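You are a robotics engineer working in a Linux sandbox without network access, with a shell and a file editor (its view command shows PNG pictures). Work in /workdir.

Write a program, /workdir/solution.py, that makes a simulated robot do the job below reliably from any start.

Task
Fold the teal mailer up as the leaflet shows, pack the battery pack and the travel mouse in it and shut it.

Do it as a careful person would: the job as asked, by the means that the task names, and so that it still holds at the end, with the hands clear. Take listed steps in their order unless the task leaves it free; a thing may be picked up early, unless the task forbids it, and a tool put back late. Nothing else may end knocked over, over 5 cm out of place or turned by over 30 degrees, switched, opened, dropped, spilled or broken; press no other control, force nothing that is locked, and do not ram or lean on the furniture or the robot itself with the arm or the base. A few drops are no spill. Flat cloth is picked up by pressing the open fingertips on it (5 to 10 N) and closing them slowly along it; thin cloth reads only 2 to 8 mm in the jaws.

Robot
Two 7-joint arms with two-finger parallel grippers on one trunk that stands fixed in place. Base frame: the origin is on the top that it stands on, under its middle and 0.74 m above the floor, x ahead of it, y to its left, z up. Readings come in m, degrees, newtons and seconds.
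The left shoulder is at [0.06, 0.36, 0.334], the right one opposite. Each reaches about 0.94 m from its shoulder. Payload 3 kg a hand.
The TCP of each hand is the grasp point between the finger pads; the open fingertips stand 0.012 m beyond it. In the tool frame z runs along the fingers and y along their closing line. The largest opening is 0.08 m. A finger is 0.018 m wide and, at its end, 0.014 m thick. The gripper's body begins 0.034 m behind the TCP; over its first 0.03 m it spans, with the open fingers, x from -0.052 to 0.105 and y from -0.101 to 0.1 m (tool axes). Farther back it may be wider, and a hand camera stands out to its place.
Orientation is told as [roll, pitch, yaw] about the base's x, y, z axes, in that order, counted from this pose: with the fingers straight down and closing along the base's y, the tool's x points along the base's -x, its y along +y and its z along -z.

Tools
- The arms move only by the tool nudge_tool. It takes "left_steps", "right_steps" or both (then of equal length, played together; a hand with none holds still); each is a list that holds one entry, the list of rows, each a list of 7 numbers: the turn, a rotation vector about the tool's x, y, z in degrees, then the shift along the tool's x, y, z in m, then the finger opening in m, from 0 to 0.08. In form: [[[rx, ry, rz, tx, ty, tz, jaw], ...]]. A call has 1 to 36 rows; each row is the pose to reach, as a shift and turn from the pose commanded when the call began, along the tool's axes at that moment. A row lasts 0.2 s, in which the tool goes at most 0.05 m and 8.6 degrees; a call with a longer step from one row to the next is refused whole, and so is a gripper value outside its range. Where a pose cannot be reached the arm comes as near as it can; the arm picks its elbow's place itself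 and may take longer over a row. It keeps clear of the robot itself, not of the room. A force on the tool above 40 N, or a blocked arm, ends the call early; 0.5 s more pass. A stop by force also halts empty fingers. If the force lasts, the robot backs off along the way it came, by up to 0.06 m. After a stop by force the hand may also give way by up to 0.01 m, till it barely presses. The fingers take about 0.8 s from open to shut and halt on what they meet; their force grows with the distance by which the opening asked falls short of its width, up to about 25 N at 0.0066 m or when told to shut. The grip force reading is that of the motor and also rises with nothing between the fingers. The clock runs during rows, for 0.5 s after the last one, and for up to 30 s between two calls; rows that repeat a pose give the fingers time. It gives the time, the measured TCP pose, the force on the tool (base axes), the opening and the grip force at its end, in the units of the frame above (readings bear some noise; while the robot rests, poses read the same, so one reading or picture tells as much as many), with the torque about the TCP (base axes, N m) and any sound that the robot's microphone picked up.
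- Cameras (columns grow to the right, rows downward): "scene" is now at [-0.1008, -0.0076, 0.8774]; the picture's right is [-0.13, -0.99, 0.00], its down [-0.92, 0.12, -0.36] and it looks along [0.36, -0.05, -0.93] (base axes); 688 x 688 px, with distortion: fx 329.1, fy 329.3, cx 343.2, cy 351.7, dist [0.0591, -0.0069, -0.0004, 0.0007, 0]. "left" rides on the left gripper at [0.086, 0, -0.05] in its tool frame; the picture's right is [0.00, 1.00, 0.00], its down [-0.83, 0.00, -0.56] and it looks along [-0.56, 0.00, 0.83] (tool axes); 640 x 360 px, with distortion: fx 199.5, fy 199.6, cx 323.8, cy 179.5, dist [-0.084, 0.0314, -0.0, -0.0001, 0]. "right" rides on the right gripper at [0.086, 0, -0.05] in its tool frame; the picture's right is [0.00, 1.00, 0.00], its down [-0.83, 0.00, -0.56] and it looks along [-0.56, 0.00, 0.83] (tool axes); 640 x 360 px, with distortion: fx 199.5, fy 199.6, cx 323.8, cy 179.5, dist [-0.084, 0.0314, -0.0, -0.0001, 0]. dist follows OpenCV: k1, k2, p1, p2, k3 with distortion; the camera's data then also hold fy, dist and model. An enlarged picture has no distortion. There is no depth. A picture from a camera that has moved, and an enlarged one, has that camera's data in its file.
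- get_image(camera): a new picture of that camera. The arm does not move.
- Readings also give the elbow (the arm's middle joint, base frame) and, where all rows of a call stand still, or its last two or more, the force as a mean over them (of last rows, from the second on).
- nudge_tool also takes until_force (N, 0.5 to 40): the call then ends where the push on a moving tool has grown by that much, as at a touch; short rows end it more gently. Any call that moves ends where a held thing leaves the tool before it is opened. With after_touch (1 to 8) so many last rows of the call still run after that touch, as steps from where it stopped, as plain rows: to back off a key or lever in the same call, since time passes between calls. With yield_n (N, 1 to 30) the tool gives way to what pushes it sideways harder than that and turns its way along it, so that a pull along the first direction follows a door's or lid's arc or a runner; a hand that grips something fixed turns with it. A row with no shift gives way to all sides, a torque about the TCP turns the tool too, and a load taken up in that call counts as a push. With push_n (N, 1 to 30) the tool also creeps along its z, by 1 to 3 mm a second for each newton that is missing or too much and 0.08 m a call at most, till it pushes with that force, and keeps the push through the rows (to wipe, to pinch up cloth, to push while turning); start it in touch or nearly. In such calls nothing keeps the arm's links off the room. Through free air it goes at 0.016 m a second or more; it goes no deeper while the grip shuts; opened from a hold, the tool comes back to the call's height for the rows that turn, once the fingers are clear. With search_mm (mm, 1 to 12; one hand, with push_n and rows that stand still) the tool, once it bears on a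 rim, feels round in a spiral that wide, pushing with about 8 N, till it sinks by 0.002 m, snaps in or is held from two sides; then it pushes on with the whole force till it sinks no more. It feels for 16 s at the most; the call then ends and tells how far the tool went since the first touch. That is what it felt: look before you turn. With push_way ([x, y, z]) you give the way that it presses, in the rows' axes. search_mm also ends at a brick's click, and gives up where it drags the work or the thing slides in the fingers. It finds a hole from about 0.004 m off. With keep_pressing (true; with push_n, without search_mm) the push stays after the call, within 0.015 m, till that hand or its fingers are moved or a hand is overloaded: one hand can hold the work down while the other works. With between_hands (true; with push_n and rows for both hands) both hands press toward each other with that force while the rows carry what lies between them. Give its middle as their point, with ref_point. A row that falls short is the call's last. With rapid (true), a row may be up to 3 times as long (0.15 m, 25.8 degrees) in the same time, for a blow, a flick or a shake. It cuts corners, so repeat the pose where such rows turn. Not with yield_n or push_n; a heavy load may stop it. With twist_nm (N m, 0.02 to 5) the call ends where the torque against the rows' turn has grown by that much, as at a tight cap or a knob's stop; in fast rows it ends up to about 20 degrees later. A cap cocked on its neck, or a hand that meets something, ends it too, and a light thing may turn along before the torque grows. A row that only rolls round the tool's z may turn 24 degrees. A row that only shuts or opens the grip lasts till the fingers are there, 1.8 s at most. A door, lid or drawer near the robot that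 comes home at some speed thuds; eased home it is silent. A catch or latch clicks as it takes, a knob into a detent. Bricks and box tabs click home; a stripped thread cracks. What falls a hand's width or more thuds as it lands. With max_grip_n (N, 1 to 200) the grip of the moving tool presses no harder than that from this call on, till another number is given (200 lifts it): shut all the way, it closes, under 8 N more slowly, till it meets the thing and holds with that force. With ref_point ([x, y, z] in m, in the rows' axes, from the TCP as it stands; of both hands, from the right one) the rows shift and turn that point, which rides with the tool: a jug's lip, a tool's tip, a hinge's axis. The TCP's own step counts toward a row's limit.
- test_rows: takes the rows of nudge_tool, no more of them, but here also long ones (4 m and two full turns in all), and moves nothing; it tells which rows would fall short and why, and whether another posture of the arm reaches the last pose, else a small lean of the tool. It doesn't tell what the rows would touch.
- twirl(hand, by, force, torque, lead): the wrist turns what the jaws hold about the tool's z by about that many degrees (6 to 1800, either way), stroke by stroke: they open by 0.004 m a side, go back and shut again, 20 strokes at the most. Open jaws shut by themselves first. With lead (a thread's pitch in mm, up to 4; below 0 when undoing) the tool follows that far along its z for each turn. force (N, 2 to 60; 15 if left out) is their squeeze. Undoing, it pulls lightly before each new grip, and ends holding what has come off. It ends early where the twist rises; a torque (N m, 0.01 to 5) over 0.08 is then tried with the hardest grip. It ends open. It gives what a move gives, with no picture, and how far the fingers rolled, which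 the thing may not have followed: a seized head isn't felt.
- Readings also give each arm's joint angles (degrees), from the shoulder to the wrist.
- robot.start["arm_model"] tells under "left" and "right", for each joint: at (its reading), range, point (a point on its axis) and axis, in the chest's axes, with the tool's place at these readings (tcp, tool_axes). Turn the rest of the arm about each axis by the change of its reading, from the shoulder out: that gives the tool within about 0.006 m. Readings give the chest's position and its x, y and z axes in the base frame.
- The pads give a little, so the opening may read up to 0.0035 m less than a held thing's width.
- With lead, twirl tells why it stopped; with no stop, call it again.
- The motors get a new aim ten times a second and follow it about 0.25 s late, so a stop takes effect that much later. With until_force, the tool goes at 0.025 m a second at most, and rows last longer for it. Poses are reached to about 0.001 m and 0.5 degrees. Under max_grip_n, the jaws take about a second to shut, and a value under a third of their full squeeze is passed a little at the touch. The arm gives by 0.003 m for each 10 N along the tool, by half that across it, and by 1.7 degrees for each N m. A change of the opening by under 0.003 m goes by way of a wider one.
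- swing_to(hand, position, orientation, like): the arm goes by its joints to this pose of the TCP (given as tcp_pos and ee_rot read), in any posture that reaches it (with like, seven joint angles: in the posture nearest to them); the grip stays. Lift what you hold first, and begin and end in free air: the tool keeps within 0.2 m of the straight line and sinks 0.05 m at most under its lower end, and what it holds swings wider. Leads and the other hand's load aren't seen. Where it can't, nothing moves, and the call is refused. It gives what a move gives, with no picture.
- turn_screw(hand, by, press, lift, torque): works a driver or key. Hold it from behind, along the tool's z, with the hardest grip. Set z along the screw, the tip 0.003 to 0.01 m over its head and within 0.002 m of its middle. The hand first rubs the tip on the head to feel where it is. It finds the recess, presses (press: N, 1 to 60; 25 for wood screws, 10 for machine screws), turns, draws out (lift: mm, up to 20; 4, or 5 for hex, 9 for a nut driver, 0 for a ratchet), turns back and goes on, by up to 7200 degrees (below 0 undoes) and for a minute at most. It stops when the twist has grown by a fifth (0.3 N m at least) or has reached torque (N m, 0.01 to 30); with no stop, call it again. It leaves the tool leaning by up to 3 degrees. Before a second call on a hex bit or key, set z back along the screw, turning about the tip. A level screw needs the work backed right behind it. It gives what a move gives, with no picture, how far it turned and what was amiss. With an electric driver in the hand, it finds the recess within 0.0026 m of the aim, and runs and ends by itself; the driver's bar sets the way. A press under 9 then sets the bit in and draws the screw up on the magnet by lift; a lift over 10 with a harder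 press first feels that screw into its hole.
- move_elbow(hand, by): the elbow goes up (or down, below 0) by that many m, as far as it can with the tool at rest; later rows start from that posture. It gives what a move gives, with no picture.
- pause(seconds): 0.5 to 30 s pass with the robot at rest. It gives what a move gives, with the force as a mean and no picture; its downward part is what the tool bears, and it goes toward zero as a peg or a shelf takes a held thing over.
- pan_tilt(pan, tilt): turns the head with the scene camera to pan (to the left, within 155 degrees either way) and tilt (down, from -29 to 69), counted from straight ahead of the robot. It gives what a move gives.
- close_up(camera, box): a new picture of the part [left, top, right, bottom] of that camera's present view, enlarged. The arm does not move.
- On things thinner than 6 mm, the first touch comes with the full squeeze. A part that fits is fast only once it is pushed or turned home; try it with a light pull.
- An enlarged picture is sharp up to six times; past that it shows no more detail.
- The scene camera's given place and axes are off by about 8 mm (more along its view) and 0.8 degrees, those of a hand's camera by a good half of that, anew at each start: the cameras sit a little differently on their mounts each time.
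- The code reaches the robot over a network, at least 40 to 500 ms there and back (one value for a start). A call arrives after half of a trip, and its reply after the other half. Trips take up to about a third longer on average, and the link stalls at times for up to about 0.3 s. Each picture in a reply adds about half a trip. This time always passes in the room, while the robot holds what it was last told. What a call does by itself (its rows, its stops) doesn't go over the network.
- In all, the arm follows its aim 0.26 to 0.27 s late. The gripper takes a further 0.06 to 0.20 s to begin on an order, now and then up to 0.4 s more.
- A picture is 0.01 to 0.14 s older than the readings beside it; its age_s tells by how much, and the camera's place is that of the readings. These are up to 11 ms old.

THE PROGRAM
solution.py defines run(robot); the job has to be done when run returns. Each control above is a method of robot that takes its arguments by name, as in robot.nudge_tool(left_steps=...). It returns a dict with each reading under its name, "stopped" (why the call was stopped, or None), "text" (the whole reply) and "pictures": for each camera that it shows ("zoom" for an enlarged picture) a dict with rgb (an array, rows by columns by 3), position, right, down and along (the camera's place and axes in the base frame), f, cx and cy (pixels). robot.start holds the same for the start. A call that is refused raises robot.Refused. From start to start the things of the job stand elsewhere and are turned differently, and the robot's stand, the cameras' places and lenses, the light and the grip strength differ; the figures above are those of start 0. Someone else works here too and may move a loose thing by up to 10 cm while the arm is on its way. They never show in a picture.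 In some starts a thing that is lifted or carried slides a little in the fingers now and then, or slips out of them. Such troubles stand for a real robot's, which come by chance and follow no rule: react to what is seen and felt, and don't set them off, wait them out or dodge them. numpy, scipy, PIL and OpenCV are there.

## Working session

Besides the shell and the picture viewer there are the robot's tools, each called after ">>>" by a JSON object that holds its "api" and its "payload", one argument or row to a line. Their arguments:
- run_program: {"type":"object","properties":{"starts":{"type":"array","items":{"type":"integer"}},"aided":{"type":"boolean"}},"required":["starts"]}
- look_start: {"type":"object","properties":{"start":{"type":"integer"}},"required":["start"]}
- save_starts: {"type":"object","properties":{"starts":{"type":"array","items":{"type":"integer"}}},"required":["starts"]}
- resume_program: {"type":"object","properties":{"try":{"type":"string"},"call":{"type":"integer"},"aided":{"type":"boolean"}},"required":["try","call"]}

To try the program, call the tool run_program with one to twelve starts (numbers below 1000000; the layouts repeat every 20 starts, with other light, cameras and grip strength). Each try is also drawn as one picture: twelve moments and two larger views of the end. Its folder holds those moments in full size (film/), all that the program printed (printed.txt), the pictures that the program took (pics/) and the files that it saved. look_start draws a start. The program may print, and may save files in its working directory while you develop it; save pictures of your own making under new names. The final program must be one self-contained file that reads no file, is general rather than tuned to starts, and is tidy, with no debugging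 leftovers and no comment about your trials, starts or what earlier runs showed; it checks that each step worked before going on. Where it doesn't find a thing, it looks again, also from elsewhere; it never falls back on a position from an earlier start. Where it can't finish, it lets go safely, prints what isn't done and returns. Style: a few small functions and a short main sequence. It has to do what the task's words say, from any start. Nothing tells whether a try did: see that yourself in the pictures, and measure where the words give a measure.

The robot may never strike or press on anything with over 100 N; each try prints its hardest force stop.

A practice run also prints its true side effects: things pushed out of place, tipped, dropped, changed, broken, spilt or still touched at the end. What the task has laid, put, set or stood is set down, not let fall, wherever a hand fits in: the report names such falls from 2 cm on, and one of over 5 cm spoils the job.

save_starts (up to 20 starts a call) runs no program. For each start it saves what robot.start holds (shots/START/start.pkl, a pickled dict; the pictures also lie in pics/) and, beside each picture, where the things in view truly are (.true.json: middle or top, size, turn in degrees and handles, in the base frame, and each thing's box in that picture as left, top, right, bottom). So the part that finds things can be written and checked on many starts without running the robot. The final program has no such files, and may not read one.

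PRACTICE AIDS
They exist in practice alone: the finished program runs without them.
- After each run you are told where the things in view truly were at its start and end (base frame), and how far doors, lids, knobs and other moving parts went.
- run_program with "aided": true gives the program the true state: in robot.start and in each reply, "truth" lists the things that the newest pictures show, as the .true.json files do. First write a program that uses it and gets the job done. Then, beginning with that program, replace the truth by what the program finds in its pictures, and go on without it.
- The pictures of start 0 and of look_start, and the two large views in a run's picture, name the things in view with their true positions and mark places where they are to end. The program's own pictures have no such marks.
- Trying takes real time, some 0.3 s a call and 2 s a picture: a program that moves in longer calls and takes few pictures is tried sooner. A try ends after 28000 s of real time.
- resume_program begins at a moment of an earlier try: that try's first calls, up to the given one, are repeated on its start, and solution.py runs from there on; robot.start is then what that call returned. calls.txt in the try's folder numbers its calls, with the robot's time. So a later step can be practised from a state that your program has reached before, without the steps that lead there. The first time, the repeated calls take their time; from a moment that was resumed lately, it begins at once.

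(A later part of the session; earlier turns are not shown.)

```bash
cd /workdir; ls; ls dev runs | head -100; cat dev/base.py
```

```text
__pycache__
dev
pics
runs
shots
show_true.py
solution.py
start0
dev:
aid.py
base.py
crop.py
e1.py
fing.py
kin.py
lib0.py
mk.sh
mont.py
pr.sh
r.py
rect.npy
rect.py
steps.py
t1.py

runs:
002_start0
003_start14
004_start14
005_start5
006_start8
007_start5
008_start5
009_start5
010_start5
011_start5
012_start5
013_start5
014_start5
015_start5
016_start25
016_start45
016_start5
016_start65
017_start0
018_start0
019_start0
020_start0
021_start0
021_start10
021_start12
021_start17
021_start7
022_start0
023_start0
024_start0
025_start0
026_start0
027_start0
028_start0
029_start0
030_start0
031_start0
032_start0
033_start0
034_start0
035_start0
036_start0
037_start0
038_start0
039_start0
040_start0
041_start0
042_start0
043_start0
044_start0
import cv2
import numpy as np
from scipy.spatial.transform import Rotation

X, Y, Z = np.eye(3)
MM = 0.001
HANDS = ("left", "right")
SHOULDER = {"left": np.array([0.06, 0.36, 0.334]), "right": np.array([0.06, -0.36, 0.334])}
FINGERS_DOWN = np.diag([-1.0, 1.0, -1.0])
TIP = 12.3 * MM          # fingertips beyond the TCP
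HALF_WIDE = 9 * MM       # half a finger's width
FINGER = 14 * MM         # a finger's thickness
WIDE_OPEN = 0.08


class Trouble(Exception):
    """A step did not work out."""


def sin(deg):
    return np.sin(np.radians(deg))


def cos(deg):
    return np.cos(np.radians(deg))


def unit(v):
    return np.asarray(v, float) / np.linalg.norm(v)


def turn(axis, deg):
    return Rotation.from_rotvec(unit(axis) * np.radians(deg)).as_matrix()


def heading(v):
    return np.degrees(np.arctan2(v[1], v[0]))


def wrap(deg, middle=0.0):
    return (deg - middle + 180) % 360 - 180 + middle


def other(hand):
    return "left" if hand == "right" else "right"


def axes(wrist, camera):
    """Tool axes with the wrist that way from the fingers and the camera on that side."""
    z = -unit(wrist)
    x = unit(camera - z * (z @ camera))
    return np.column_stack([x, np.cross(z, x), z])


def leaning(R, *leans):
    """Tool axes R tipped, in turn, towards each level direction by its angle."""
    for way, deg in leans:
        R = turn(np.cross(Z, way), deg) @ R
    return R


def placed(point, R, spot=(0, 0, TIP)):
    """The tool pose that puts a spot of the hand (tool axes) at a point."""
    return point - R @ np.asarray(spot, float), R


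def standing(point, R, jaw=0.0):
    """The tool pose with the fingertips over a point and their lowest corner at its height."""
    rise = abs(R[2, 0]) * HALF_WIDE + abs(R[2, 1]) * (jaw / 2 + FINGER)
    return placed(point + Z * rise, R)


def shifted(pose, by):
    return (pose[0] + by, *pose[1:])


class Frame:
    """A place on the table with a heading; points in it are given in mm."""

    def __init__(self, origin, yaw):
        self.origin = np.array([origin[0], origin[1], 0.0])
        self.yaw = yaw
        self.R = turn(Z, yaw)
        self.x, self.y = self.R[:, 0], self.R[:, 1]

    def at(self, x, y, z=0.0):
        return self.origin + self.R @ np.array([x, y, z]) * MM

    def local(self, point):
        return (point - self.origin) @ self.R / MM

    def side(self, hand):
        """Which way along x that hand's arm lies."""
        return np.sign(self.x[1] * SHOULDER[hand][1])


class Rig:
    """The robot, moved by poses in the base frame: (position, axes) or (position, axes, jaw)."""

    def __init__(self, robot):
        self.robot = robot
        self.now = robot.start
        self.aim = {}
        self.jaw = {h: float(np.clip(self.gap(h), 0, WIDE_OPEN)) for h in HANDS}
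        self.settle(*HANDS)

    def pose(self, hand):
        R = Rotation.from_euler("xyz", self.now[hand + "_ee_rot"], degrees=True).as_matrix()
        return np.array(self.now[hand + "_tcp_pos"]), R @ FINGERS_DOWN

    def force(self, hand):
        return np.array(self.now[hand + "_contact_force"])

    def gap(self, hand):
        return self.now[hand + "_finger_gap"]

    def settle(self, *hands):
        for hand in hands:
            self.aim[hand] = self.pose(hand)

    def rows(self, hand, way, step, spin):
        (p, R), jaw, rows = self.aim[hand], self.jaw[hand], []
        for pose in way:
            q, Q = pose[:2]
            jaw = pose[2] if len(pose) > 2 else jaw
            twist = Rotation.from_matrix(R.T @ Q).as_rotvec()
            need = max(np.linalg.norm(q - p) / step, np.degrees(np.linalg.norm(twist)) / spin)
            count = max(1, int(np.ceil(need - 1e-6)))
            for part in np.arange(1, count + 1) / count:
                rows.append((p + (q - p) * part, R @ Rotation.from_rotvec(twist * part).as_matrix(), jaw))
            p, R = q, Q
        return rows

    def move(self, ways, step=0.03, spin=8.0, push_way=None, **options):
        """Lead each hand through its poses; tells whether they got through without a stop."""
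        paths = {hand: self.rows(hand, way, step, spin) for hand, way in ways.items()}
        length = max(map(len, paths.values()))
        for first in range(0, length, 36):
            call, ends = dict(options), {}
            for hand, path in paths.items():
                p, R = self.aim[hand]
                part = [path[min(i, len(path) - 1)] for i in range(first, min(first + 36, length))]
                call[hand + "_steps"] = [[[*Rotation.from_matrix(R.T @ Q).as_rotvec(degrees=True).tolist(),
                                           *(R.T @ (q - p)).tolist(), float(jaw)] for q, Q, jaw in part]]
                ends[hand] = part[-1]
                if push_way is not None:
                    call["push_way"] = (R.T @ push_way).tolist()
            self.now = self.robot.nudge_tool(**call)
            for hand, (q, Q, jaw) in ends.items():
                self.aim[hand], self.jaw[hand] = (q, Q), jaw
            if self.now["stopped"]:
                self.settle(*HANDS)
                return False
            if "push_n" in options:
                self.settle(*ways)
        return True

    def go(self, hand, *way, **options):
        return self.move({hand: way}, **options)

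    def grip(self, hand, jaw, **options):
        return self.go(hand, (*self.aim[hand], jaw), **options)

    def push(self, hand, way, newtons, seconds=1.4, **options):
        return self.go(hand, *[self.aim[hand]] * round(seconds / 0.2), push_way=way, push_n=newtons, **options)

    def wait(self, seconds):
        self.now = self.robot.pause(seconds=seconds)

    def swing(self, hand, pose, like=None):
        p, R = pose[:2]
        rpy = Rotation.from_matrix(R @ FINGERS_DOWN).as_euler("xyz", degrees=True)
        if like is None:
            bearing = heading(p - SHOULDER[hand])
            mirror = np.sign(SHOULDER[hand][1])
            like = [-mirror * bearing, 20, 0, 150, 0, 20, wrap(mirror * (heading(-R[:, 0]) - bearing), -45)]
        self.now = self.robot.swing_to(hand=hand, position=p.tolist(), orientation=rpy.tolist(),
                                       like=[float(q) for q in like])
        self.settle(hand)
        if self.now["stopped"]:
            self.settle(*HANDS)
```

```bash
cd /workdir; cat dev/steps.py; cat dev/aid.py; cat dev/r.py
```

```text
# The mailer's measures in mm: x along its length, y towards the lid, from the middle of its floor.
CARD = 3.0
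HALF_DEEP = 54.0         # front and back wall creases
WALL = 58.3              # height of the front wall
EAR_CREASE, EAR = 87.5, 50.3
SIDE_CREASE, OUTER, WALL_TOP, INNER, TAB = 90.7, 59.3, 6.5, 57.8, 3.0
LID_END = 217.0          # from the back wall's crease to the end of the tuck
TOE = (-HALF_WIDE, 0, TIP)   # the edge of the shut fingertips that faces away from the camera
HOVER = 0.10


def landing(pose):
    """The way straight down to just above a pose, slowing as it gets near."""
    return [shifted(pose, Z * height * MM) for height in (70, 48, 33, 23, 16, 11, 7, 4)]


def bring(rig, poses):
    """Take hands from wherever they are to just above their poses."""
    for hand, pose in poses.items():
        rig.swing(hand, shifted(pose, Z * HOVER))
    rig.move({hand: landing(pose) for hand, pose in poses.items()})


def withdraw(rig, *hands, height=0.16):
    rig.move({h: [shifted(rig.pose(h), Z * 0.02), shifted(rig.pose(h), Z * max(0.02, height - rig.pose(h)[0][2]))]
              for h in hands})


def hold_down(rig, hand, newtons=25):
    rig.push(hand, -Z, 8, 1.0)
    rig.push(hand, -Z, newtons, 1.2, keep_pressing=True)


def on_flap(crease, out, angle, reach):
    """The point of a flap's outer face that far from its crease, with the flap raised by that angle."""
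    along, outward = out * cos(angle) + Z * sin(angle), out * sin(angle) - Z * cos(angle)
    return crease + (Z * CARD / 2 + along * reach + outward * CARD / 2) * MM


def toe_on(point, R, way):
    """The pose that puts the edge of the shut fingertips that leads along a way at a point."""
    lead = np.tanh(5 * R.T @ way)
    return (*placed(point, R, (lead[0] * HALF_WIDE, lead[1] * FINGER, TIP)), 0.0)


def flap_path(crease, out, length, aside, lean=12):
    """Where the fingertips go, by the angle of the flap that they fold up from the table."""
    def pose(at, gap=0.0):
        R = leaning(axes(Z, out), (aside, np.interp(at, [4, 9, 40, 90], [0, 16, 16, 8])),
                    (out, np.interp(at, [8, 20, 90, 140], [0, 12, 12, lean])))
        reach = length + gap - np.interp(at, [35, 40, 60, 90], [0, 1, 2, 11])
        return (*placed(on_flap(crease, out, at, reach), R, TOE), 0.0)
    return pose


def lift_edge(rig, hand, path, out, push, angles):
    """Push on a flat flap's edge and raise it by friction; tells how far off the edge was found."""
    rig.go(hand, shifted(path(0, 6), Z * 0.8 * MM), shifted(path(0, 2), Z * 0.4 * MM), step=0.0012)
    rig.push(hand, -out, push)
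    trace('push', rig, hand)
    slip = rig.aim[hand][0] - path(0)[0]
    rig.go(hand, *[shifted(path(at), slip) for at in angles], push_way=-out, push_n=push)
    trace('lifted', rig, hand)
    return out * (slip @ out)


def fold_flat_flap(rig, hand, path, out, angle, push):
    """Fold a flap that lies on the table over to that angle; gives the way back."""
    slip = lift_edge(rig, hand, path, out, push, (2, 4, 5, 6, 7, 8, 9, 11, 13, 15, 17, 20, 23, 26, 29, 32, 35))
    way = [shifted(path(at), slip) for at in np.linspace(40, angle, 18)]
    rig.go(hand, *way)
    trace('folded', rig, hand)
    return way[-3:2:-2]


def fold_front_wall(rig, box):
    worker, holder = "left", "right"
    s = box.side(worker)
    path = flap_path(box.at(28 * s, -HALF_DEEP), -box.y, WALL, s * box.x, 25)
    rest = standing(box.at(36 * s, 28, CARD), leaning(axes(Z, box.y), (-s * box.x, 8), (box.y, 12)))
    bring(rig, {holder: (*rest, 0.0), worker: path(0, 6)})
    hold_down(rig, holder)
    back = fold_flat_flap(rig, worker, path, -box.y, 150, 10)
    peek(rig, worker)
    rig.wait(25)
    trace('held', rig, worker)
    rig.go(worker, *back)
    withdraw(rig, worker, holder)


def carry(rig, box, goal):
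    """Take the mailer by its front wall and slide it round to the goal."""
    hand = "right"

    def grasp(frame, lift=0.0):
        return frame.at(-25, -HALF_DEEP - 2, 42) + Z * lift, axes(Z, -frame.x)

    rig.swing(hand, grasp(box, HOVER))
    rig.go(hand, (*grasp(box, 0.05), 0.04), grasp(box), step=0.016)
    rig.grip(hand, 0.0)
    trace('grip', rig, hand)
    pivot = np.array([0.36, 0.0, 0.0])
    spin = (goal.yaw - box.yaw) % 360
    way = [grasp(box, 0.012)] + [grasp(Frame(pivot, box.yaw + a), 0.012) for a in np.linspace(0, spin, 30)]
    rig.go(hand, *way, grasp(goal, 0.012), step=0.015)
    rig.go(hand, grasp(goal), step=0.004)
    trace('down', rig, hand)
    rig.grip(hand, 0.03)
    withdraw(rig, hand)


def fold_front_ear(rig, box, hand):
    """Sweep the standing ear round with the fingertips low down, so that the wall doesn't tip."""
    s = box.side(hand)

    def toe(at, z=16):
        along, outward = s * box.x * cos(at) + box.y * sin(at), s * box.x * sin(at) - box.y * cos(at)
        R = leaning(axes(Z, outward), (outward, np.interp(at, [20, 100], [-3, 12])))
        point = box.at(s * EAR_CREASE, -HALF_DEEP - 1.5, z + 2) + (along * 34 + outward * CARD / 2) * MM
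        return (*placed(point, R, TOE), 0.0)

    before = -box.y * 0.018
    rig.swing(hand, shifted(toe(0, 120), before))
    rig.go(hand, shifted(toe(0, 40), before), step=0.016)
    rig.go(hand, shifted(toe(0), before), *[toe(at) for at in np.linspace(0, 165, 29)], step=0.008)
    trace('peg', rig, hand)
    peek(rig, hand)
    rig.go(hand, *[toe(at) for at in np.linspace(155, 75, 11)], toe(75, 90))


def fold_ears(rig, box, hand):
    holder, s = other(hand), box.side(hand)
    rest = placed(box.at(-142 * s, 24, CARD), axes(Z, box.y))
    bring(rig, {holder: (*rest, WIDE_OPEN)})
    hold_down(rig, holder)
    trace('hold', rig, holder)
    fold_front_ear(rig, box, hand)
    path = flap_path(box.at(EAR_CREASE * s, 79), s * box.x, EAR, box.y)
    rig.go(hand, shifted(path(0, 6), Z * 0.09), *landing(path(0, 6)))
    back = fold_flat_flap(rig, hand, path, s * box.x, 162, 7)
    peek(rig, hand)
    rig.go(hand, *back)
    withdraw(rig, hand, holder)


def raise_back_wall(rig, box, hand):
    """Scoop the lid up by its far edge between open fingers, then grip it there and bear down on it."""
    holder, s = other(hand), box.side(hand)
    crease, upright = box.at(25 * s, HALF_DEEP), axes(Z, s * box.x)
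    far = np.sign(upright[:, 1] @ box.y)

    def scoop(at, depth, jaw=0.06, aside=0.0, back=None):
        back = np.interp(at, [0, 2, 8, 50, 90], [6, 8, 30, 30, 0]) if back is None else back
        R = leaning(upright, (s * box.x, aside), (box.y, back))
        return (*placed(on_flap(crease, box.y, at, LID_END), R, (0, far * jaw / 2, TIP - depth * MM)), jaw)

    rest = standing(box.at(-165 * s, 0, CARD), leaning(axes(Z, -s * box.x), (-s * box.x, 5)))
    start = shifted(scoop(0, 0), box.y * 0.008)
    rights = [(*placed(box.at(25 * s, y, 46), upright, (0, -far * 0.03, TIP)), 0.06) for y in (-85, -62, -55, -49.5, -49.5, -62)]
    bring(rig, {holder: (*rest, 0.06), hand: rights[0]})
    hold_down(rig, holder)
    rig.go(hand, *rights, step=0.008)
    trace('fw', rig, hand)
    rig.go(hand, shifted(rights[-1], Z * 0.05), shifted(start, Z * 0.1), *landing(start))
    rig.go(hand, shifted(start, -Z * 0.002), step=0.0015, until_force=3)
    rig.push(hand, -box.y, 5, 2.4)
    trace('push', rig, hand)
    slip = rig.aim[hand][0] - scoop(0, 0)[0]
    rig.go(hand, *[shifted(scoop(at, 0), slip) for at in np.linspace(0.5, 8, 12)], push_way=-box.y, push_n=5)
    rig.go(hand, *[scoop(at, np.interp(at, [10, 20, 60, 90], [3, 9, 12, 24])) for at in np.linspace(11, 92, 28)])
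    trace('raised', rig, hand)
    rig.go(hand, *[scoop(92, 24, max(jaw, 0), 35 * part) for part, jaw in zip(np.linspace(0.1, 1, 10), np.linspace(0.056, 0.008, 10))])
    rig.grip(hand, 0.0)
    trace('gripped', rig, hand)
    rig.push(hand, -Z, 7, keep_pressing=True)
    trace('pressed', rig, hand)
    withdraw(rig, holder, height=0.06)


def roll_side_wall(rig, box, hand):
    s = box.side(hand)
    out, y = s * box.x, -26
    length = OUTER + WALL_TOP + INNER
    inward = -np.sign(axes(Z, -box.y)[:, 1] @ out)

    def toe(at, short, lean):
        swung = np.interp(at, [38, 65], [0, 90])
        R = leaning(axes(Z, out * cos(swung) - box.y * sin(swung)), (box.y, np.interp(at, [45, 90], [16, 12])), (out, lean))
        crease = box.at(s * SIDE_CREASE, np.interp(at, [35, 65], [13, y + 8]))
        return toe_on(on_flap(crease, out, at, length - short), R, 0.5 * box.y - out)

    def curling(at, gap=0.0):
        return toe(at, np.interp(at, [5, 12, 18, 36], [0, 1.5, 4, 10]) - gap, np.interp(at, [4, 12], [0, 20]))

    def rising(at):
        return toe(at, np.interp(at, [4, 30, 90], [7, 12, 14]), np.interp(at, [35, 65], [20, 0]))

    def inner_finger(point, away, jaw, across):
        R = leaning(axes(Z, -box.y), (box.y, away))
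        return (*placed(point, R, (0, inward * (jaw / 2 + across), TIP)), jaw)

    def rolling(at):
        top = box.at(s * np.interp(at, [0, 90], [SIDE_CREASE, SIDE_CREASE - WALL_TOP]), y, OUTER)
        point = on_flap(top, out, 90 + at, np.interp(at, [0, 90, 130], [51, 50, 42]))
        away = np.interp(at, [0, 130], [12, -6])
        if at <= 90:
            return inner_finger(point, away, np.interp(at, [40, 90], [0, 0.06]), np.interp(at, [70, 90], [FINGER, 5 * MM]))
        outer_pad = np.interp(at, [90, 105, 120, 135], [104, 98, 94, 92])
        return inner_finger(point, away, (outer_pad - s * box.local(point)[0]) * MM, 0)

    bring(rig, {hand: curling(0, 6)})
    for _ in range(3):
        slip = lift_edge(rig, hand, curling, out, 6, (1, 2, 3, 4, 5, 6.5, 8, 10, 12, 14, 16, 18, 21, 24, 27, 30, 33, 36))
        rig.go(hand, *[shifted(toe(at, short, 20), slip) for at, short in ((28, 6), (20, 2), (13, -2), (8, -4), (5, -4), (4, -3))])
        A = angles(peek(rig, hand))
        if A.get(hand+' outer wall',0)*2+A.get(hand+' wall top',0)>5: break
        rig.go(hand, *landing(curling(0, 6))[-3:])
    rig.go(hand, shifted(toe(4, 2, 20), slip))
    rig.go(hand, *[shifted(rising(at), slip) for at in np.linspace(4, 90, 30)])
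    rig.go(hand, *[rolling(at) for at in np.linspace(5, 90, 18)])
    trace('over', rig, hand); peek(rig, hand)
    if not rig.go(hand, *[rolling(at) for at in np.linspace(95, 145, 11)]):
        rig.go(hand, rolling(145))
    trace('145', rig, hand); peek(rig, hand)

# ---------------------------------------------------------------- dev overlay
import pickle
from PIL import Image
np.set_printoptions(precision=4,suppress=True,linewidth=200)
def trace(tag,rig,h):
    l=rig.now; d=(np.array(l[h+'_tcp_pos'])-rig.aim[h][0])*1000
    print(f"{tag} t={l['time_s']:.0f} {h[0]} p{l[h+'_tcp_pos']} d{d.round(1)} F{l[h+'_contact_force']} g{l[h+'_finger_gap']} q{np.round(l[h+'_joint angles']).astype(int)}")
_mv=Rig.move
def _move(self,ways,*a,**k):
    ok=_mv(self,ways,*a,**k)
    if not ok and 'as much as was asked' not in self.now['stopped']: print('STOP',self.now['time_s'],self.now['stopped'][:150])
    extra=[s for s in self.now['text'].split('\n') if s and 'joints allow' not in s and (': ' not in s[:32] or s.startswith(('note','sound')))]
    if extra: print('TXT',self.now['time_s'],' | '.join(extra)[:260])
    return ok
Rig.move=_move
_sw=Rig.swing
def _swing(self,hand,*a,**k):
    _sw(self,hand,*a,**k)
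    if self.now['stopped']: print('SWINGSTOP',self.now['time_s'],hand,self.now['stopped'][:120])
Rig.swing=_swing
def angles(r):
    return {t['name'][12:]:t['now'] for t in r.get('truth',[]) if 'now' in t and 'mailer' in t['name']}
def short(k): return ''.join(w[0] for w in k.split()).upper() if ' ' in k else k
def ang(r):
    m=[t for t in r.get('truth',[]) if t['name']=='teal mailer']
    return ' '.join(f"{short(k)}={v:.0f}" for k,v in sorted(angles(r).items()) if abs(v)>1.5)+(f"  @{m[0]['centre']} {m[0]['yaw']} tilt{m[0]['tilt']}" if m else '')
NP=[0]
def peek(rig,cam='scene',box=None,name=None):
    r=rig.robot.close_up(camera=cam,box=box) if box else rig.robot.get_image(camera=cam)
    p=list(r['pictures'].values())[0]; NP[0]+=1; name=name or 'p%02d'%NP[0]
    Image.fromarray(p['rgb']).save(name+'.png'); pickle.dump(dict(p,truth=r.get('truth'),reply={k:v for k,v in rig.now.items() if k not in('pictures','truth','text')}),open(name+'.pkl','wb'))
    print(' ',name,cam[0],ang(r)); return r
PARTS={'left inner wall':(-.1854,0),'right inner wall':(.1854,0),'left outer wall':(-.1203,0),'right outer wall':(.1203,0),'back wall':(0,.0835)}
def true_box(r):
    T={t['name'][12:]:t for t in r['truth'] if 'teal mailer' in t['name']}; m=T['']; A=[(0,0)];B=[m['centre'][:2]]
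    for k,v in PARTS.items():
        if k in T and abs(T[k]['now'])<2 and T[k]['centre'][2]<.004: A.append(v);B.append(T[k]['centre'][:2])
    A=np.array(A)@[1,1j];B=np.array(B)@[1,1j]
    if len(A)<3: return Frame(m['centre'],m['yaw'])
    w=np.sum((B-B.mean())*np.conj(A-A.mean()));w/=abs(w);c=B.mean()-w*A.mean()
    return Frame([c.real,c.imag],np.degrees(np.angle(w)))
def aside(rig):
    for h,s in(('left',1),('right',-1)): rig.swing(h,(np.array([.42,.33*s,.2]),FINGERS_DOWN))
def run(robot):
    rig=Rig(robot); h='left'; o='right'; rig.jaw[o]=0.
    box=true_box(peek(rig))
    roll_side_wall(rig,box,h)
    rig.push(h,-Z,5,2.0,keep_pressing=True); trace('pin',rig,h)
    p,R=rig.pose(o); rig.settle(o)
    rig.go(o,(p-box.y*.030-Z*.003,R),step=.004); trace('fwd',rig,o); peek(rig,h)
    rig.settle(h)
    rig.push(h,-Z,20,1.6); trace('press',rig,h); peek(rig,h)
    for jaw in (.02,.009):
        p,R=rig.aim[h]; q=p+box.x*(box.side(h)*(92.5-jaw*500)-box.local(p)[0])*MM
        rig.go(h,*[(q,R,jaw)]*6,push_way=-Z,push_n=15); trace('jaw',rig,h); peek(rig,h)
    rig.grip(h,0.0); trace('sq',rig,h); peek(rig,h)
    rig.grip(h,.03); peek(rig,h)
```

```bash
cd /workdir; cat dev/kin.py; cat dev/pr.sh; cat dev/mont.py dev/crop.py
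```

```text
import numpy as np,pickle
from scipy.spatial.transform import Rotation as Rot
AM=pickle.load(open('/workdir/shots/5/start.pkl','rb'))['arm_model']
CH=np.array([0,0,.334])
def rv(v):
    a=np.linalg.norm(v)
    if a<1e-12: return np.eye(3)
    k=v/a;K=np.array([[0,-k[2],k[1]],[k[2],0,-k[0]],[-k[1],k[0],0]]);return np.eye(3)+np.sin(a)*K+(1-np.cos(a))*K@K
def fk(h,q):
    m=AM[h];R=np.eye(3);t=np.zeros(3);P=[];A=[]
    for i in range(7):
        p=np.array(m['point'][i]);a=np.array(m['axis'][i]);a=a/np.linalg.norm(a)
        P.append(R@p+t+CH);A.append(R@a)
        Ri=rv(a*np.radians(q[i]-m['at'][i]));t=R@(p-Ri@p)+t;R=R@Ri
    return R@m['tcp']+t+CH,R@np.array(m['tool_axes']).T,np.array(P),np.array(A)
def ik(h,p,R,q0,it=60,pull=0.,home=None):
    rg=np.array(AM[h]['range']);lo,hi=rg[:,0]+1,rg[:,1]-1;q=np.array(q0,float)
    for k in range(it):
        x,Q,P,A=fk(h,q);e=np.r_[p-x,.3*Rot.from_matrix(R@Q.T).as_rotvec()]
        if np.linalg.norm(e)<2e-4 and (not pull or k>8): break
        J=np.vstack([np.cross(A,x-P).T,.3*A.T]);n=np.linalg.norm(e);e=e*min(1,.08/n)
        w=np.ones(7)
        for _ in range(3):
            Jw=J*w;G=Jw.T@np.linalg.inv(Jw@Jw.T+1e-5*np.eye(6));d=w*(G@e)
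            if pull: z=np.radians(home-q)*pull*w;d+=z-w*(G@(J@z))
            qn=q+np.degrees(d);bad=((qn<lo)|(qn>hi))&(w>0)
            if not bad.any():break
            w[bad]=0
        q=np.clip(qn,lo,hi)
    x,Q,P,A=fk(h,q)
    return q,np.linalg.norm(p-x)+.3*np.linalg.norm(Rot.from_matrix(R@Q.T).as_rotvec())
def margin(h,q):
    rg=np.array(AM[h]['range']);return np.minimum(q-rg[:,0],rg[:,1]-q)
def sols(h,p,R,n=30,seed=0):
    g=np.random.default_rng(seed);out=[]
    for i in range(n):
        q0=np.array([0,10,0,140,0,30,-45.])+g.normal(size=7)*[50,25,50,15,70,25,80]
        rg=np.array(AM[h]['range']);q,e=ik(h,p,R,np.clip(q0,rg[:,0]+5,rg[:,1]-5))
        if e<1e-3: out.append(q)
    return out
d=$(ls -d /workdir/runs/* | sort -V | tail -1); cat $d/printed.txt
import sys,glob,os
from PIL import Image,ImageDraw
# mont.py cols width names... (names relative to newest run unless they hold a slash)
cols,w=int(sys.argv[1]),int(sys.argv[2]); d=os.environ.get('D') or sorted(glob.glob('/workdir/runs/*'),key=lambda s:int(os.path.basename(s).split('_')[0]))[-1]
fs=[]
for n in sys.argv[3:]: fs+=sorted(glob.glob(n if n.startswith(('/','runs')) else f'{d}/{n}'+('' if n.endswith('.png') else '.png')))
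ims=[Image.open(f).convert('RGB') for f in fs]; ims=[i.resize((w,int(i.height*w/i.width)),Image.LANCZOS) for i in ims]
rows=[ims[i:i+cols] for i in range(0,len(ims),cols)]
W=Image.new('RGB',(w*cols,sum(max(i.height for i in r) for r in rows))); y=0;k=0
for r in rows:
    for j,i in enumerate(r):
        ImageDraw.Draw(i).text((4,2),os.path.basename(fs[k]),fill=(255,255,0)); k+=1; W.paste(i,(j*w,y))
    y+=max(i.height for i in r)
W.save('/workdir/pics/m.png')
import sys,glob,os
from PIL import Image,ImageDraw
# crop.py cols l t r b scale names
c,l,t,r,b=map(int,sys.argv[1:6]); sc=float(sys.argv[6]); d=os.environ.get('D') or sorted(glob.glob('/workdir/runs/*'),key=lambda s:int(os.path.basename(s).split('_')[0]))[-1]
fs=[]
for n in sys.argv[7:]: fs+=sorted(glob.glob(n if n.startswith(('/','runs')) else f'{d}/{n}'+('' if n.endswith('.png') else '.png')))
w,h=int((r-l)*sc),int((b-t)*sc); W=Image.new('RGB',(w*c,h*((len(fs)+c-1)//c)))
for k,f in enumerate(fs):
    i=Image.open(f).convert('RGB').crop((l,t,r,b)).resize((w,h),Image.LANCZOS); ImageDraw.Draw(i).text((4,2),os.path.basename(f),fill=(255,255,0)); W.paste(i,(k%c*w,k//c*h))
W.save('/workdir/pics/m.png')
```

View /workdir/start0/pics/000_scene.png

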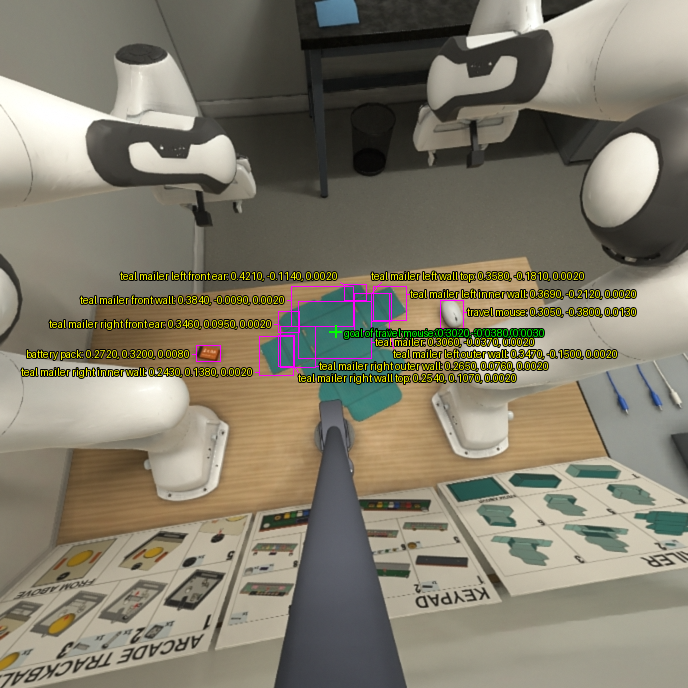

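```bash
cd /workdir; ls pics runs/040_start0 runs/044_start0; cat runs/040_start0/printed.txt | cut -c1-220; cat runs/044_start0/printed.txt | cut -c1-220
```

```text
pics:
h.png
leaf.png
m.png
m0.png
m1.png
m2.png
m3.png
rect.png

runs/040_start0:
calls.txt
film
film.png
p01.pkl
p01.png
p02.pkl
p02.png
p03.pkl
p03.png
p04.pkl
p04.png
p05.pkl
p05.png
p06.pkl
p06.png
p07.pkl
p07.png
p08.pkl
p08.png
p09.pkl
p09.png
p10.pkl
p10.png
p11.pkl
p11.png
pics
printed.txt
solution.py

runs/044_start0:
calls.txt
film
film.png
p01.pkl
p01.png
p02.pkl
p02.png
p03.pkl
p03.png
p04.pkl
p04.png
p05.pkl
p05.png
p06.pkl
p06.png
p07.pkl
p07.png
p08.pkl
p08.png
p09.pkl
p09.png
p10.pkl
p10.png
p11.pkl
p11.png
pics
printed.txt
solution.py
  p01 s BW=79 FW=74 LBE=88 LFE=86 lid=17 RBE=88 TF=-5  @[0.32, 0.003, 0.002] -90.0 tilt0
push t=253 l p[0.3221, 0.225, 0.0154] d[0. 0. 0.] F[-2.2, 4.7, 1.4] g0.0 q[ 19  15   8 162  16  18 -80]
lifted t=258 l p[0.3219, 0.2099, 0.074] d[0. 0. 0.] F[1.1, 0.9, -0.4] g0.0 q[  -2    2   26  164   50   31 -116]
[ 0.     -0.0017  0.    ]
  p02 l BW=78 LBE=88 LFE=86 LOW=5 lid=18 RBE=88 RFE=87 TF=-5  @[0.319, 0.002, 0.002] -89.0 tilt0
37 t=264 l p[0.32, 0.1959, 0.0798] d[-0.7  0.1  0.5] F[0.7, 1.8, -0.1] g0.0 q[   0    1   27  164   49   32 -111]
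  p03 l BW=77 LBE=88 LFE=86 LIW=12 LOW=27 LWT=13 lid=19 RBE=88 RFE=87 TF=-5  @[0.318, 0.001, 0.002] -89.0 tilt0
up t=271 l p[0.3038, 0.107, 0.1255] d[ 0.3 -0.8  0.5] F[0.0, 0.9, -0.3] g0.0 q[  5  -6  41 159  21  36  27]
  p04 s BW=76 FW=74 LBE=88 LFE=87 LIW=6 LOW=82 LWT=13 lid=19 RBE=88 TF=-4  @[0.316, 0.002, 0.002] -89.0 tilt0
over t=276 l p[0.303, 0.0721, 0.0747] d[ 0.5 -0.5  0.1] F[-0.6, 0.6, 2.2] g0.0603 q[ 11   9  35 159 -11  16  56]
  p05 l BW=76 FW=75 LBE=107 LFE=108 LIW=24 LOW=94 LWT=65 lid=19 RFE=87 TF=-4  @[0.316, 0.002, 0.002] -89.0 tilt0
STOP 280.5 stopped in row 12 (left hand): the held thing left the tool; the commanded pose is now the measured one
150 t=280 l p[0.303, 0.0798, 0.0409] d[0. 0. 0.] F[1.0, -1.5, 3.6] g0.0308 q[ 19  16  23 158 -24  10  65]
  p06 l BW=76 FW=75 LBE=89 LFE=89 LIW=102 LOW=89 LWT=47 lid=19 RBE=88 RFE=87 TF=-4  @[0.316, 0.002, 0.002] -89.0 tilt0
180 t=283 l p[0.3037, 0.086, 0.0357] d[ 1.3 -4.7  4.6] F[-0.3, -12.0, 13.5] g0.0221 q[ 19  17  21 158 -25   9  64]
  p07 l BW=77 FW=75 LBE=89 LFE=89 LIW=113 LOW=90 LWT=47 lid=18 RBE=88 RFE=87 TF=-4  @[0.315, 0.005, 0.002] -90.0 tilt0
squeeze t=285 l p[0.3036, 0.0869, 0.0351] d[ 1.2 -3.8  4. ] F[-0.4, -10.1, 11.1] g0.0208 q[ 20  17  21 158 -25   9  65]
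  p08 l BW=77 FW=76 LBE=90 LFE=89 LIW=114 LOW=90 LWT=49 lid=17 RBE=88 RFE=87 TF=-4  @[0.315, 0.005, 0.002] -90.0 tilt0
open t=287 l p[0.3037, 0.086, 0.0357] d[ 1.3 -4.7  4.6] F[0.4, -3.9, 3.9] g0.0304 q[ 20  17  21 158 -25   9  65]
  p09 l BW=78 FW=77 LBE=89 LFE=89 LIW=110 LOW=89 LWT=46 lid=16 RBE=88 RFE=87 TF=-3  @[0.315, 0.005, 0.002] -90.0 tilt0
  p10 l BW=75 FW=77 LBE=88 LFE=86 LIW=65 LOW=51 LWT=34 lid=18 RBE=88 TF=-3  @[0.312, 0.003, 0.002] -89.0 tilt0
  p11 s BW=75 FW=77 LBE=88 LFE=86 LIW=65 LOW=51 LWT=34 lid=18 RBE=88 TF=-3  @[0.312, 0.003, 0.002] -89.0 tilt0
  p01 s BW=81 FW=85 LBE=88 LFE=86 lid=18 RBE=88 TF=-8  @[0.329, 0.002, 0.002] -90.0 tilt0
push t=259 l p[0.3306, 0.2251, 0.0156] d[0. 0. 0.] F[-0.5, 1.4, 3.7] g0.0 q[ 19  16   7 160  17  19 -80]
lifted t=263 l p[0.3294, 0.2089, 0.0736] d[0. 0. 0.] F[-0.4, -0.5, -0.1] g0.0 q[  -1    3   24  163   49   31 -115]
  p02 l BW=80 LBE=88 LFE=86 lid=18 RBE=88 RFE=87 TF=-8  @[0.327, 0.003, 0.002] -90.0 tilt0
push t=272 l p[0.3314, 0.2247, 0.0156] d[0. 0. 0.] F[-1.8, 5.9, -0.1] g0.0 q[ 20  16   6 160  16  20 -80]
lifted t=276 l p[0.3311, 0.2088, 0.0744] d[0. 0. 0.] F[0.4, 1.9, 0.0] g0.0 q[   0    3   24  163   49   31 -114]
  p03 l BW=79 LBE=88 LFE=86 LOW=5 lid=18 RBE=88 RFE=87 TF=-7  @[0.325, 0.002, 0.002] -90.0 tilt0
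over t=294 l p[0.302, 0.0709, 0.0747] d[-0.7 -0.6  0.1] F[0.2, -1.3, 0.8] g0.0599 q[ 15   9  30 159 -19  13  64]
  p04 l BW=64 FW=85 LBE=88 LFE=86 LOW=4 LWT=11 lid=20 RBE=88 TF=5  @[0.286, 0.002, 0.002] -89.0 tilt0
145 t=298 l p[0.3005, 0.0771, 0.0397] d[-1.  -0.6  0.2] F[-0.2, -0.4, 1.0] g0.0331 q[ 37  16   3 156 -57   5  97]
  p05 l BW=64 FW=85 LBE=88 LFE=86 LOW=4 LWT=11 lid=20 RBE=88 TF=5  @[0.286, 0.002, 0.002] -89.0 tilt0
pin t=302 l p[0.3004, 0.0769, 0.0238] d[0. 0. 0.] F[-0.9, -0.2, 3.1] g0.0331 q[ 42  20  -2 154 -64   3 104]
fwd t=304 r p[0.346, -0.0187, 0.2022] d[ 0.5 -0.3  1.7] F[1.7, -1.7, 9.4] g0.0031 q[  49   -9    1  154   76   22 -109]
  p06 l BW=64 FW=85 LBE=89 LFE=86 LOW=4 LWT=11 lid=36 RBE=88 TF=-9  @[0.286, 0.002, 0.002] -89.0 tilt0
press t=307 l p[0.2999, 0.0758, 0.0228] d[0. 0. 0.] F[-4.9, 1.1, 19.8] g0.0331 q[ 45  20  -5 153 -66   3 107]
  p07 l BW=66 FW=85 LBE=90 LFE=86 LOW=4 LWT=11 lid=35 RBE=88 TF=-9  @[0.286, 0.002, 0.002] -89.0 tilt0
jaw t=310 l p[0.2999, 0.0857, 0.0225] d[0. 0. 0.] F[-2.6, 0.2, 14.2] g0.0204 q[ 45  20  -6 154 -68   2 107]
  p08 l BW=65 FW=85 LBE=84 LFE=86 LOW=4 LWT=11 lid=36 RBE=88 TF=-9  @[0.286, 0.002, 0.002] -90.0 tilt0
jaw t=313 l p[0.2993, 0.0899, 0.0175] d[0. 0. 0.] F[-6.7, 0.4, 10.4] g0.0084 q[ 46  21  -9 154 -72   0 110]
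  p09 l BW=62 FW=85 LBE=87 LFE=86 LOW=4 LWT=11 lid=40 RBE=88 TF=-10  @[0.286, 0.002, 0.002] -90.0 tilt0
sq t=315 l p[0.2996, 0.0898, 0.0174] d[ 0.3 -0.1 -0.1] F[-5.5, 0.1, 10.0] g0.002 q[ 46  21  -9 154 -72   0 110]
  p10 l BW=62 FW=85 LBE=90 LFE=86 LOW=4 LWT=11 lid=40 RBE=88 TF=-10  @[0.286, 0.002, 0.002] -90.0 tilt0
  p11 l BW=62 FW=85 LBE=90 LFE=86 LOW=3 LWT=11 lid=40 RBE=88 TF=-10  @[0.286, 0.003, 0.002] -90.0 tilt0
```

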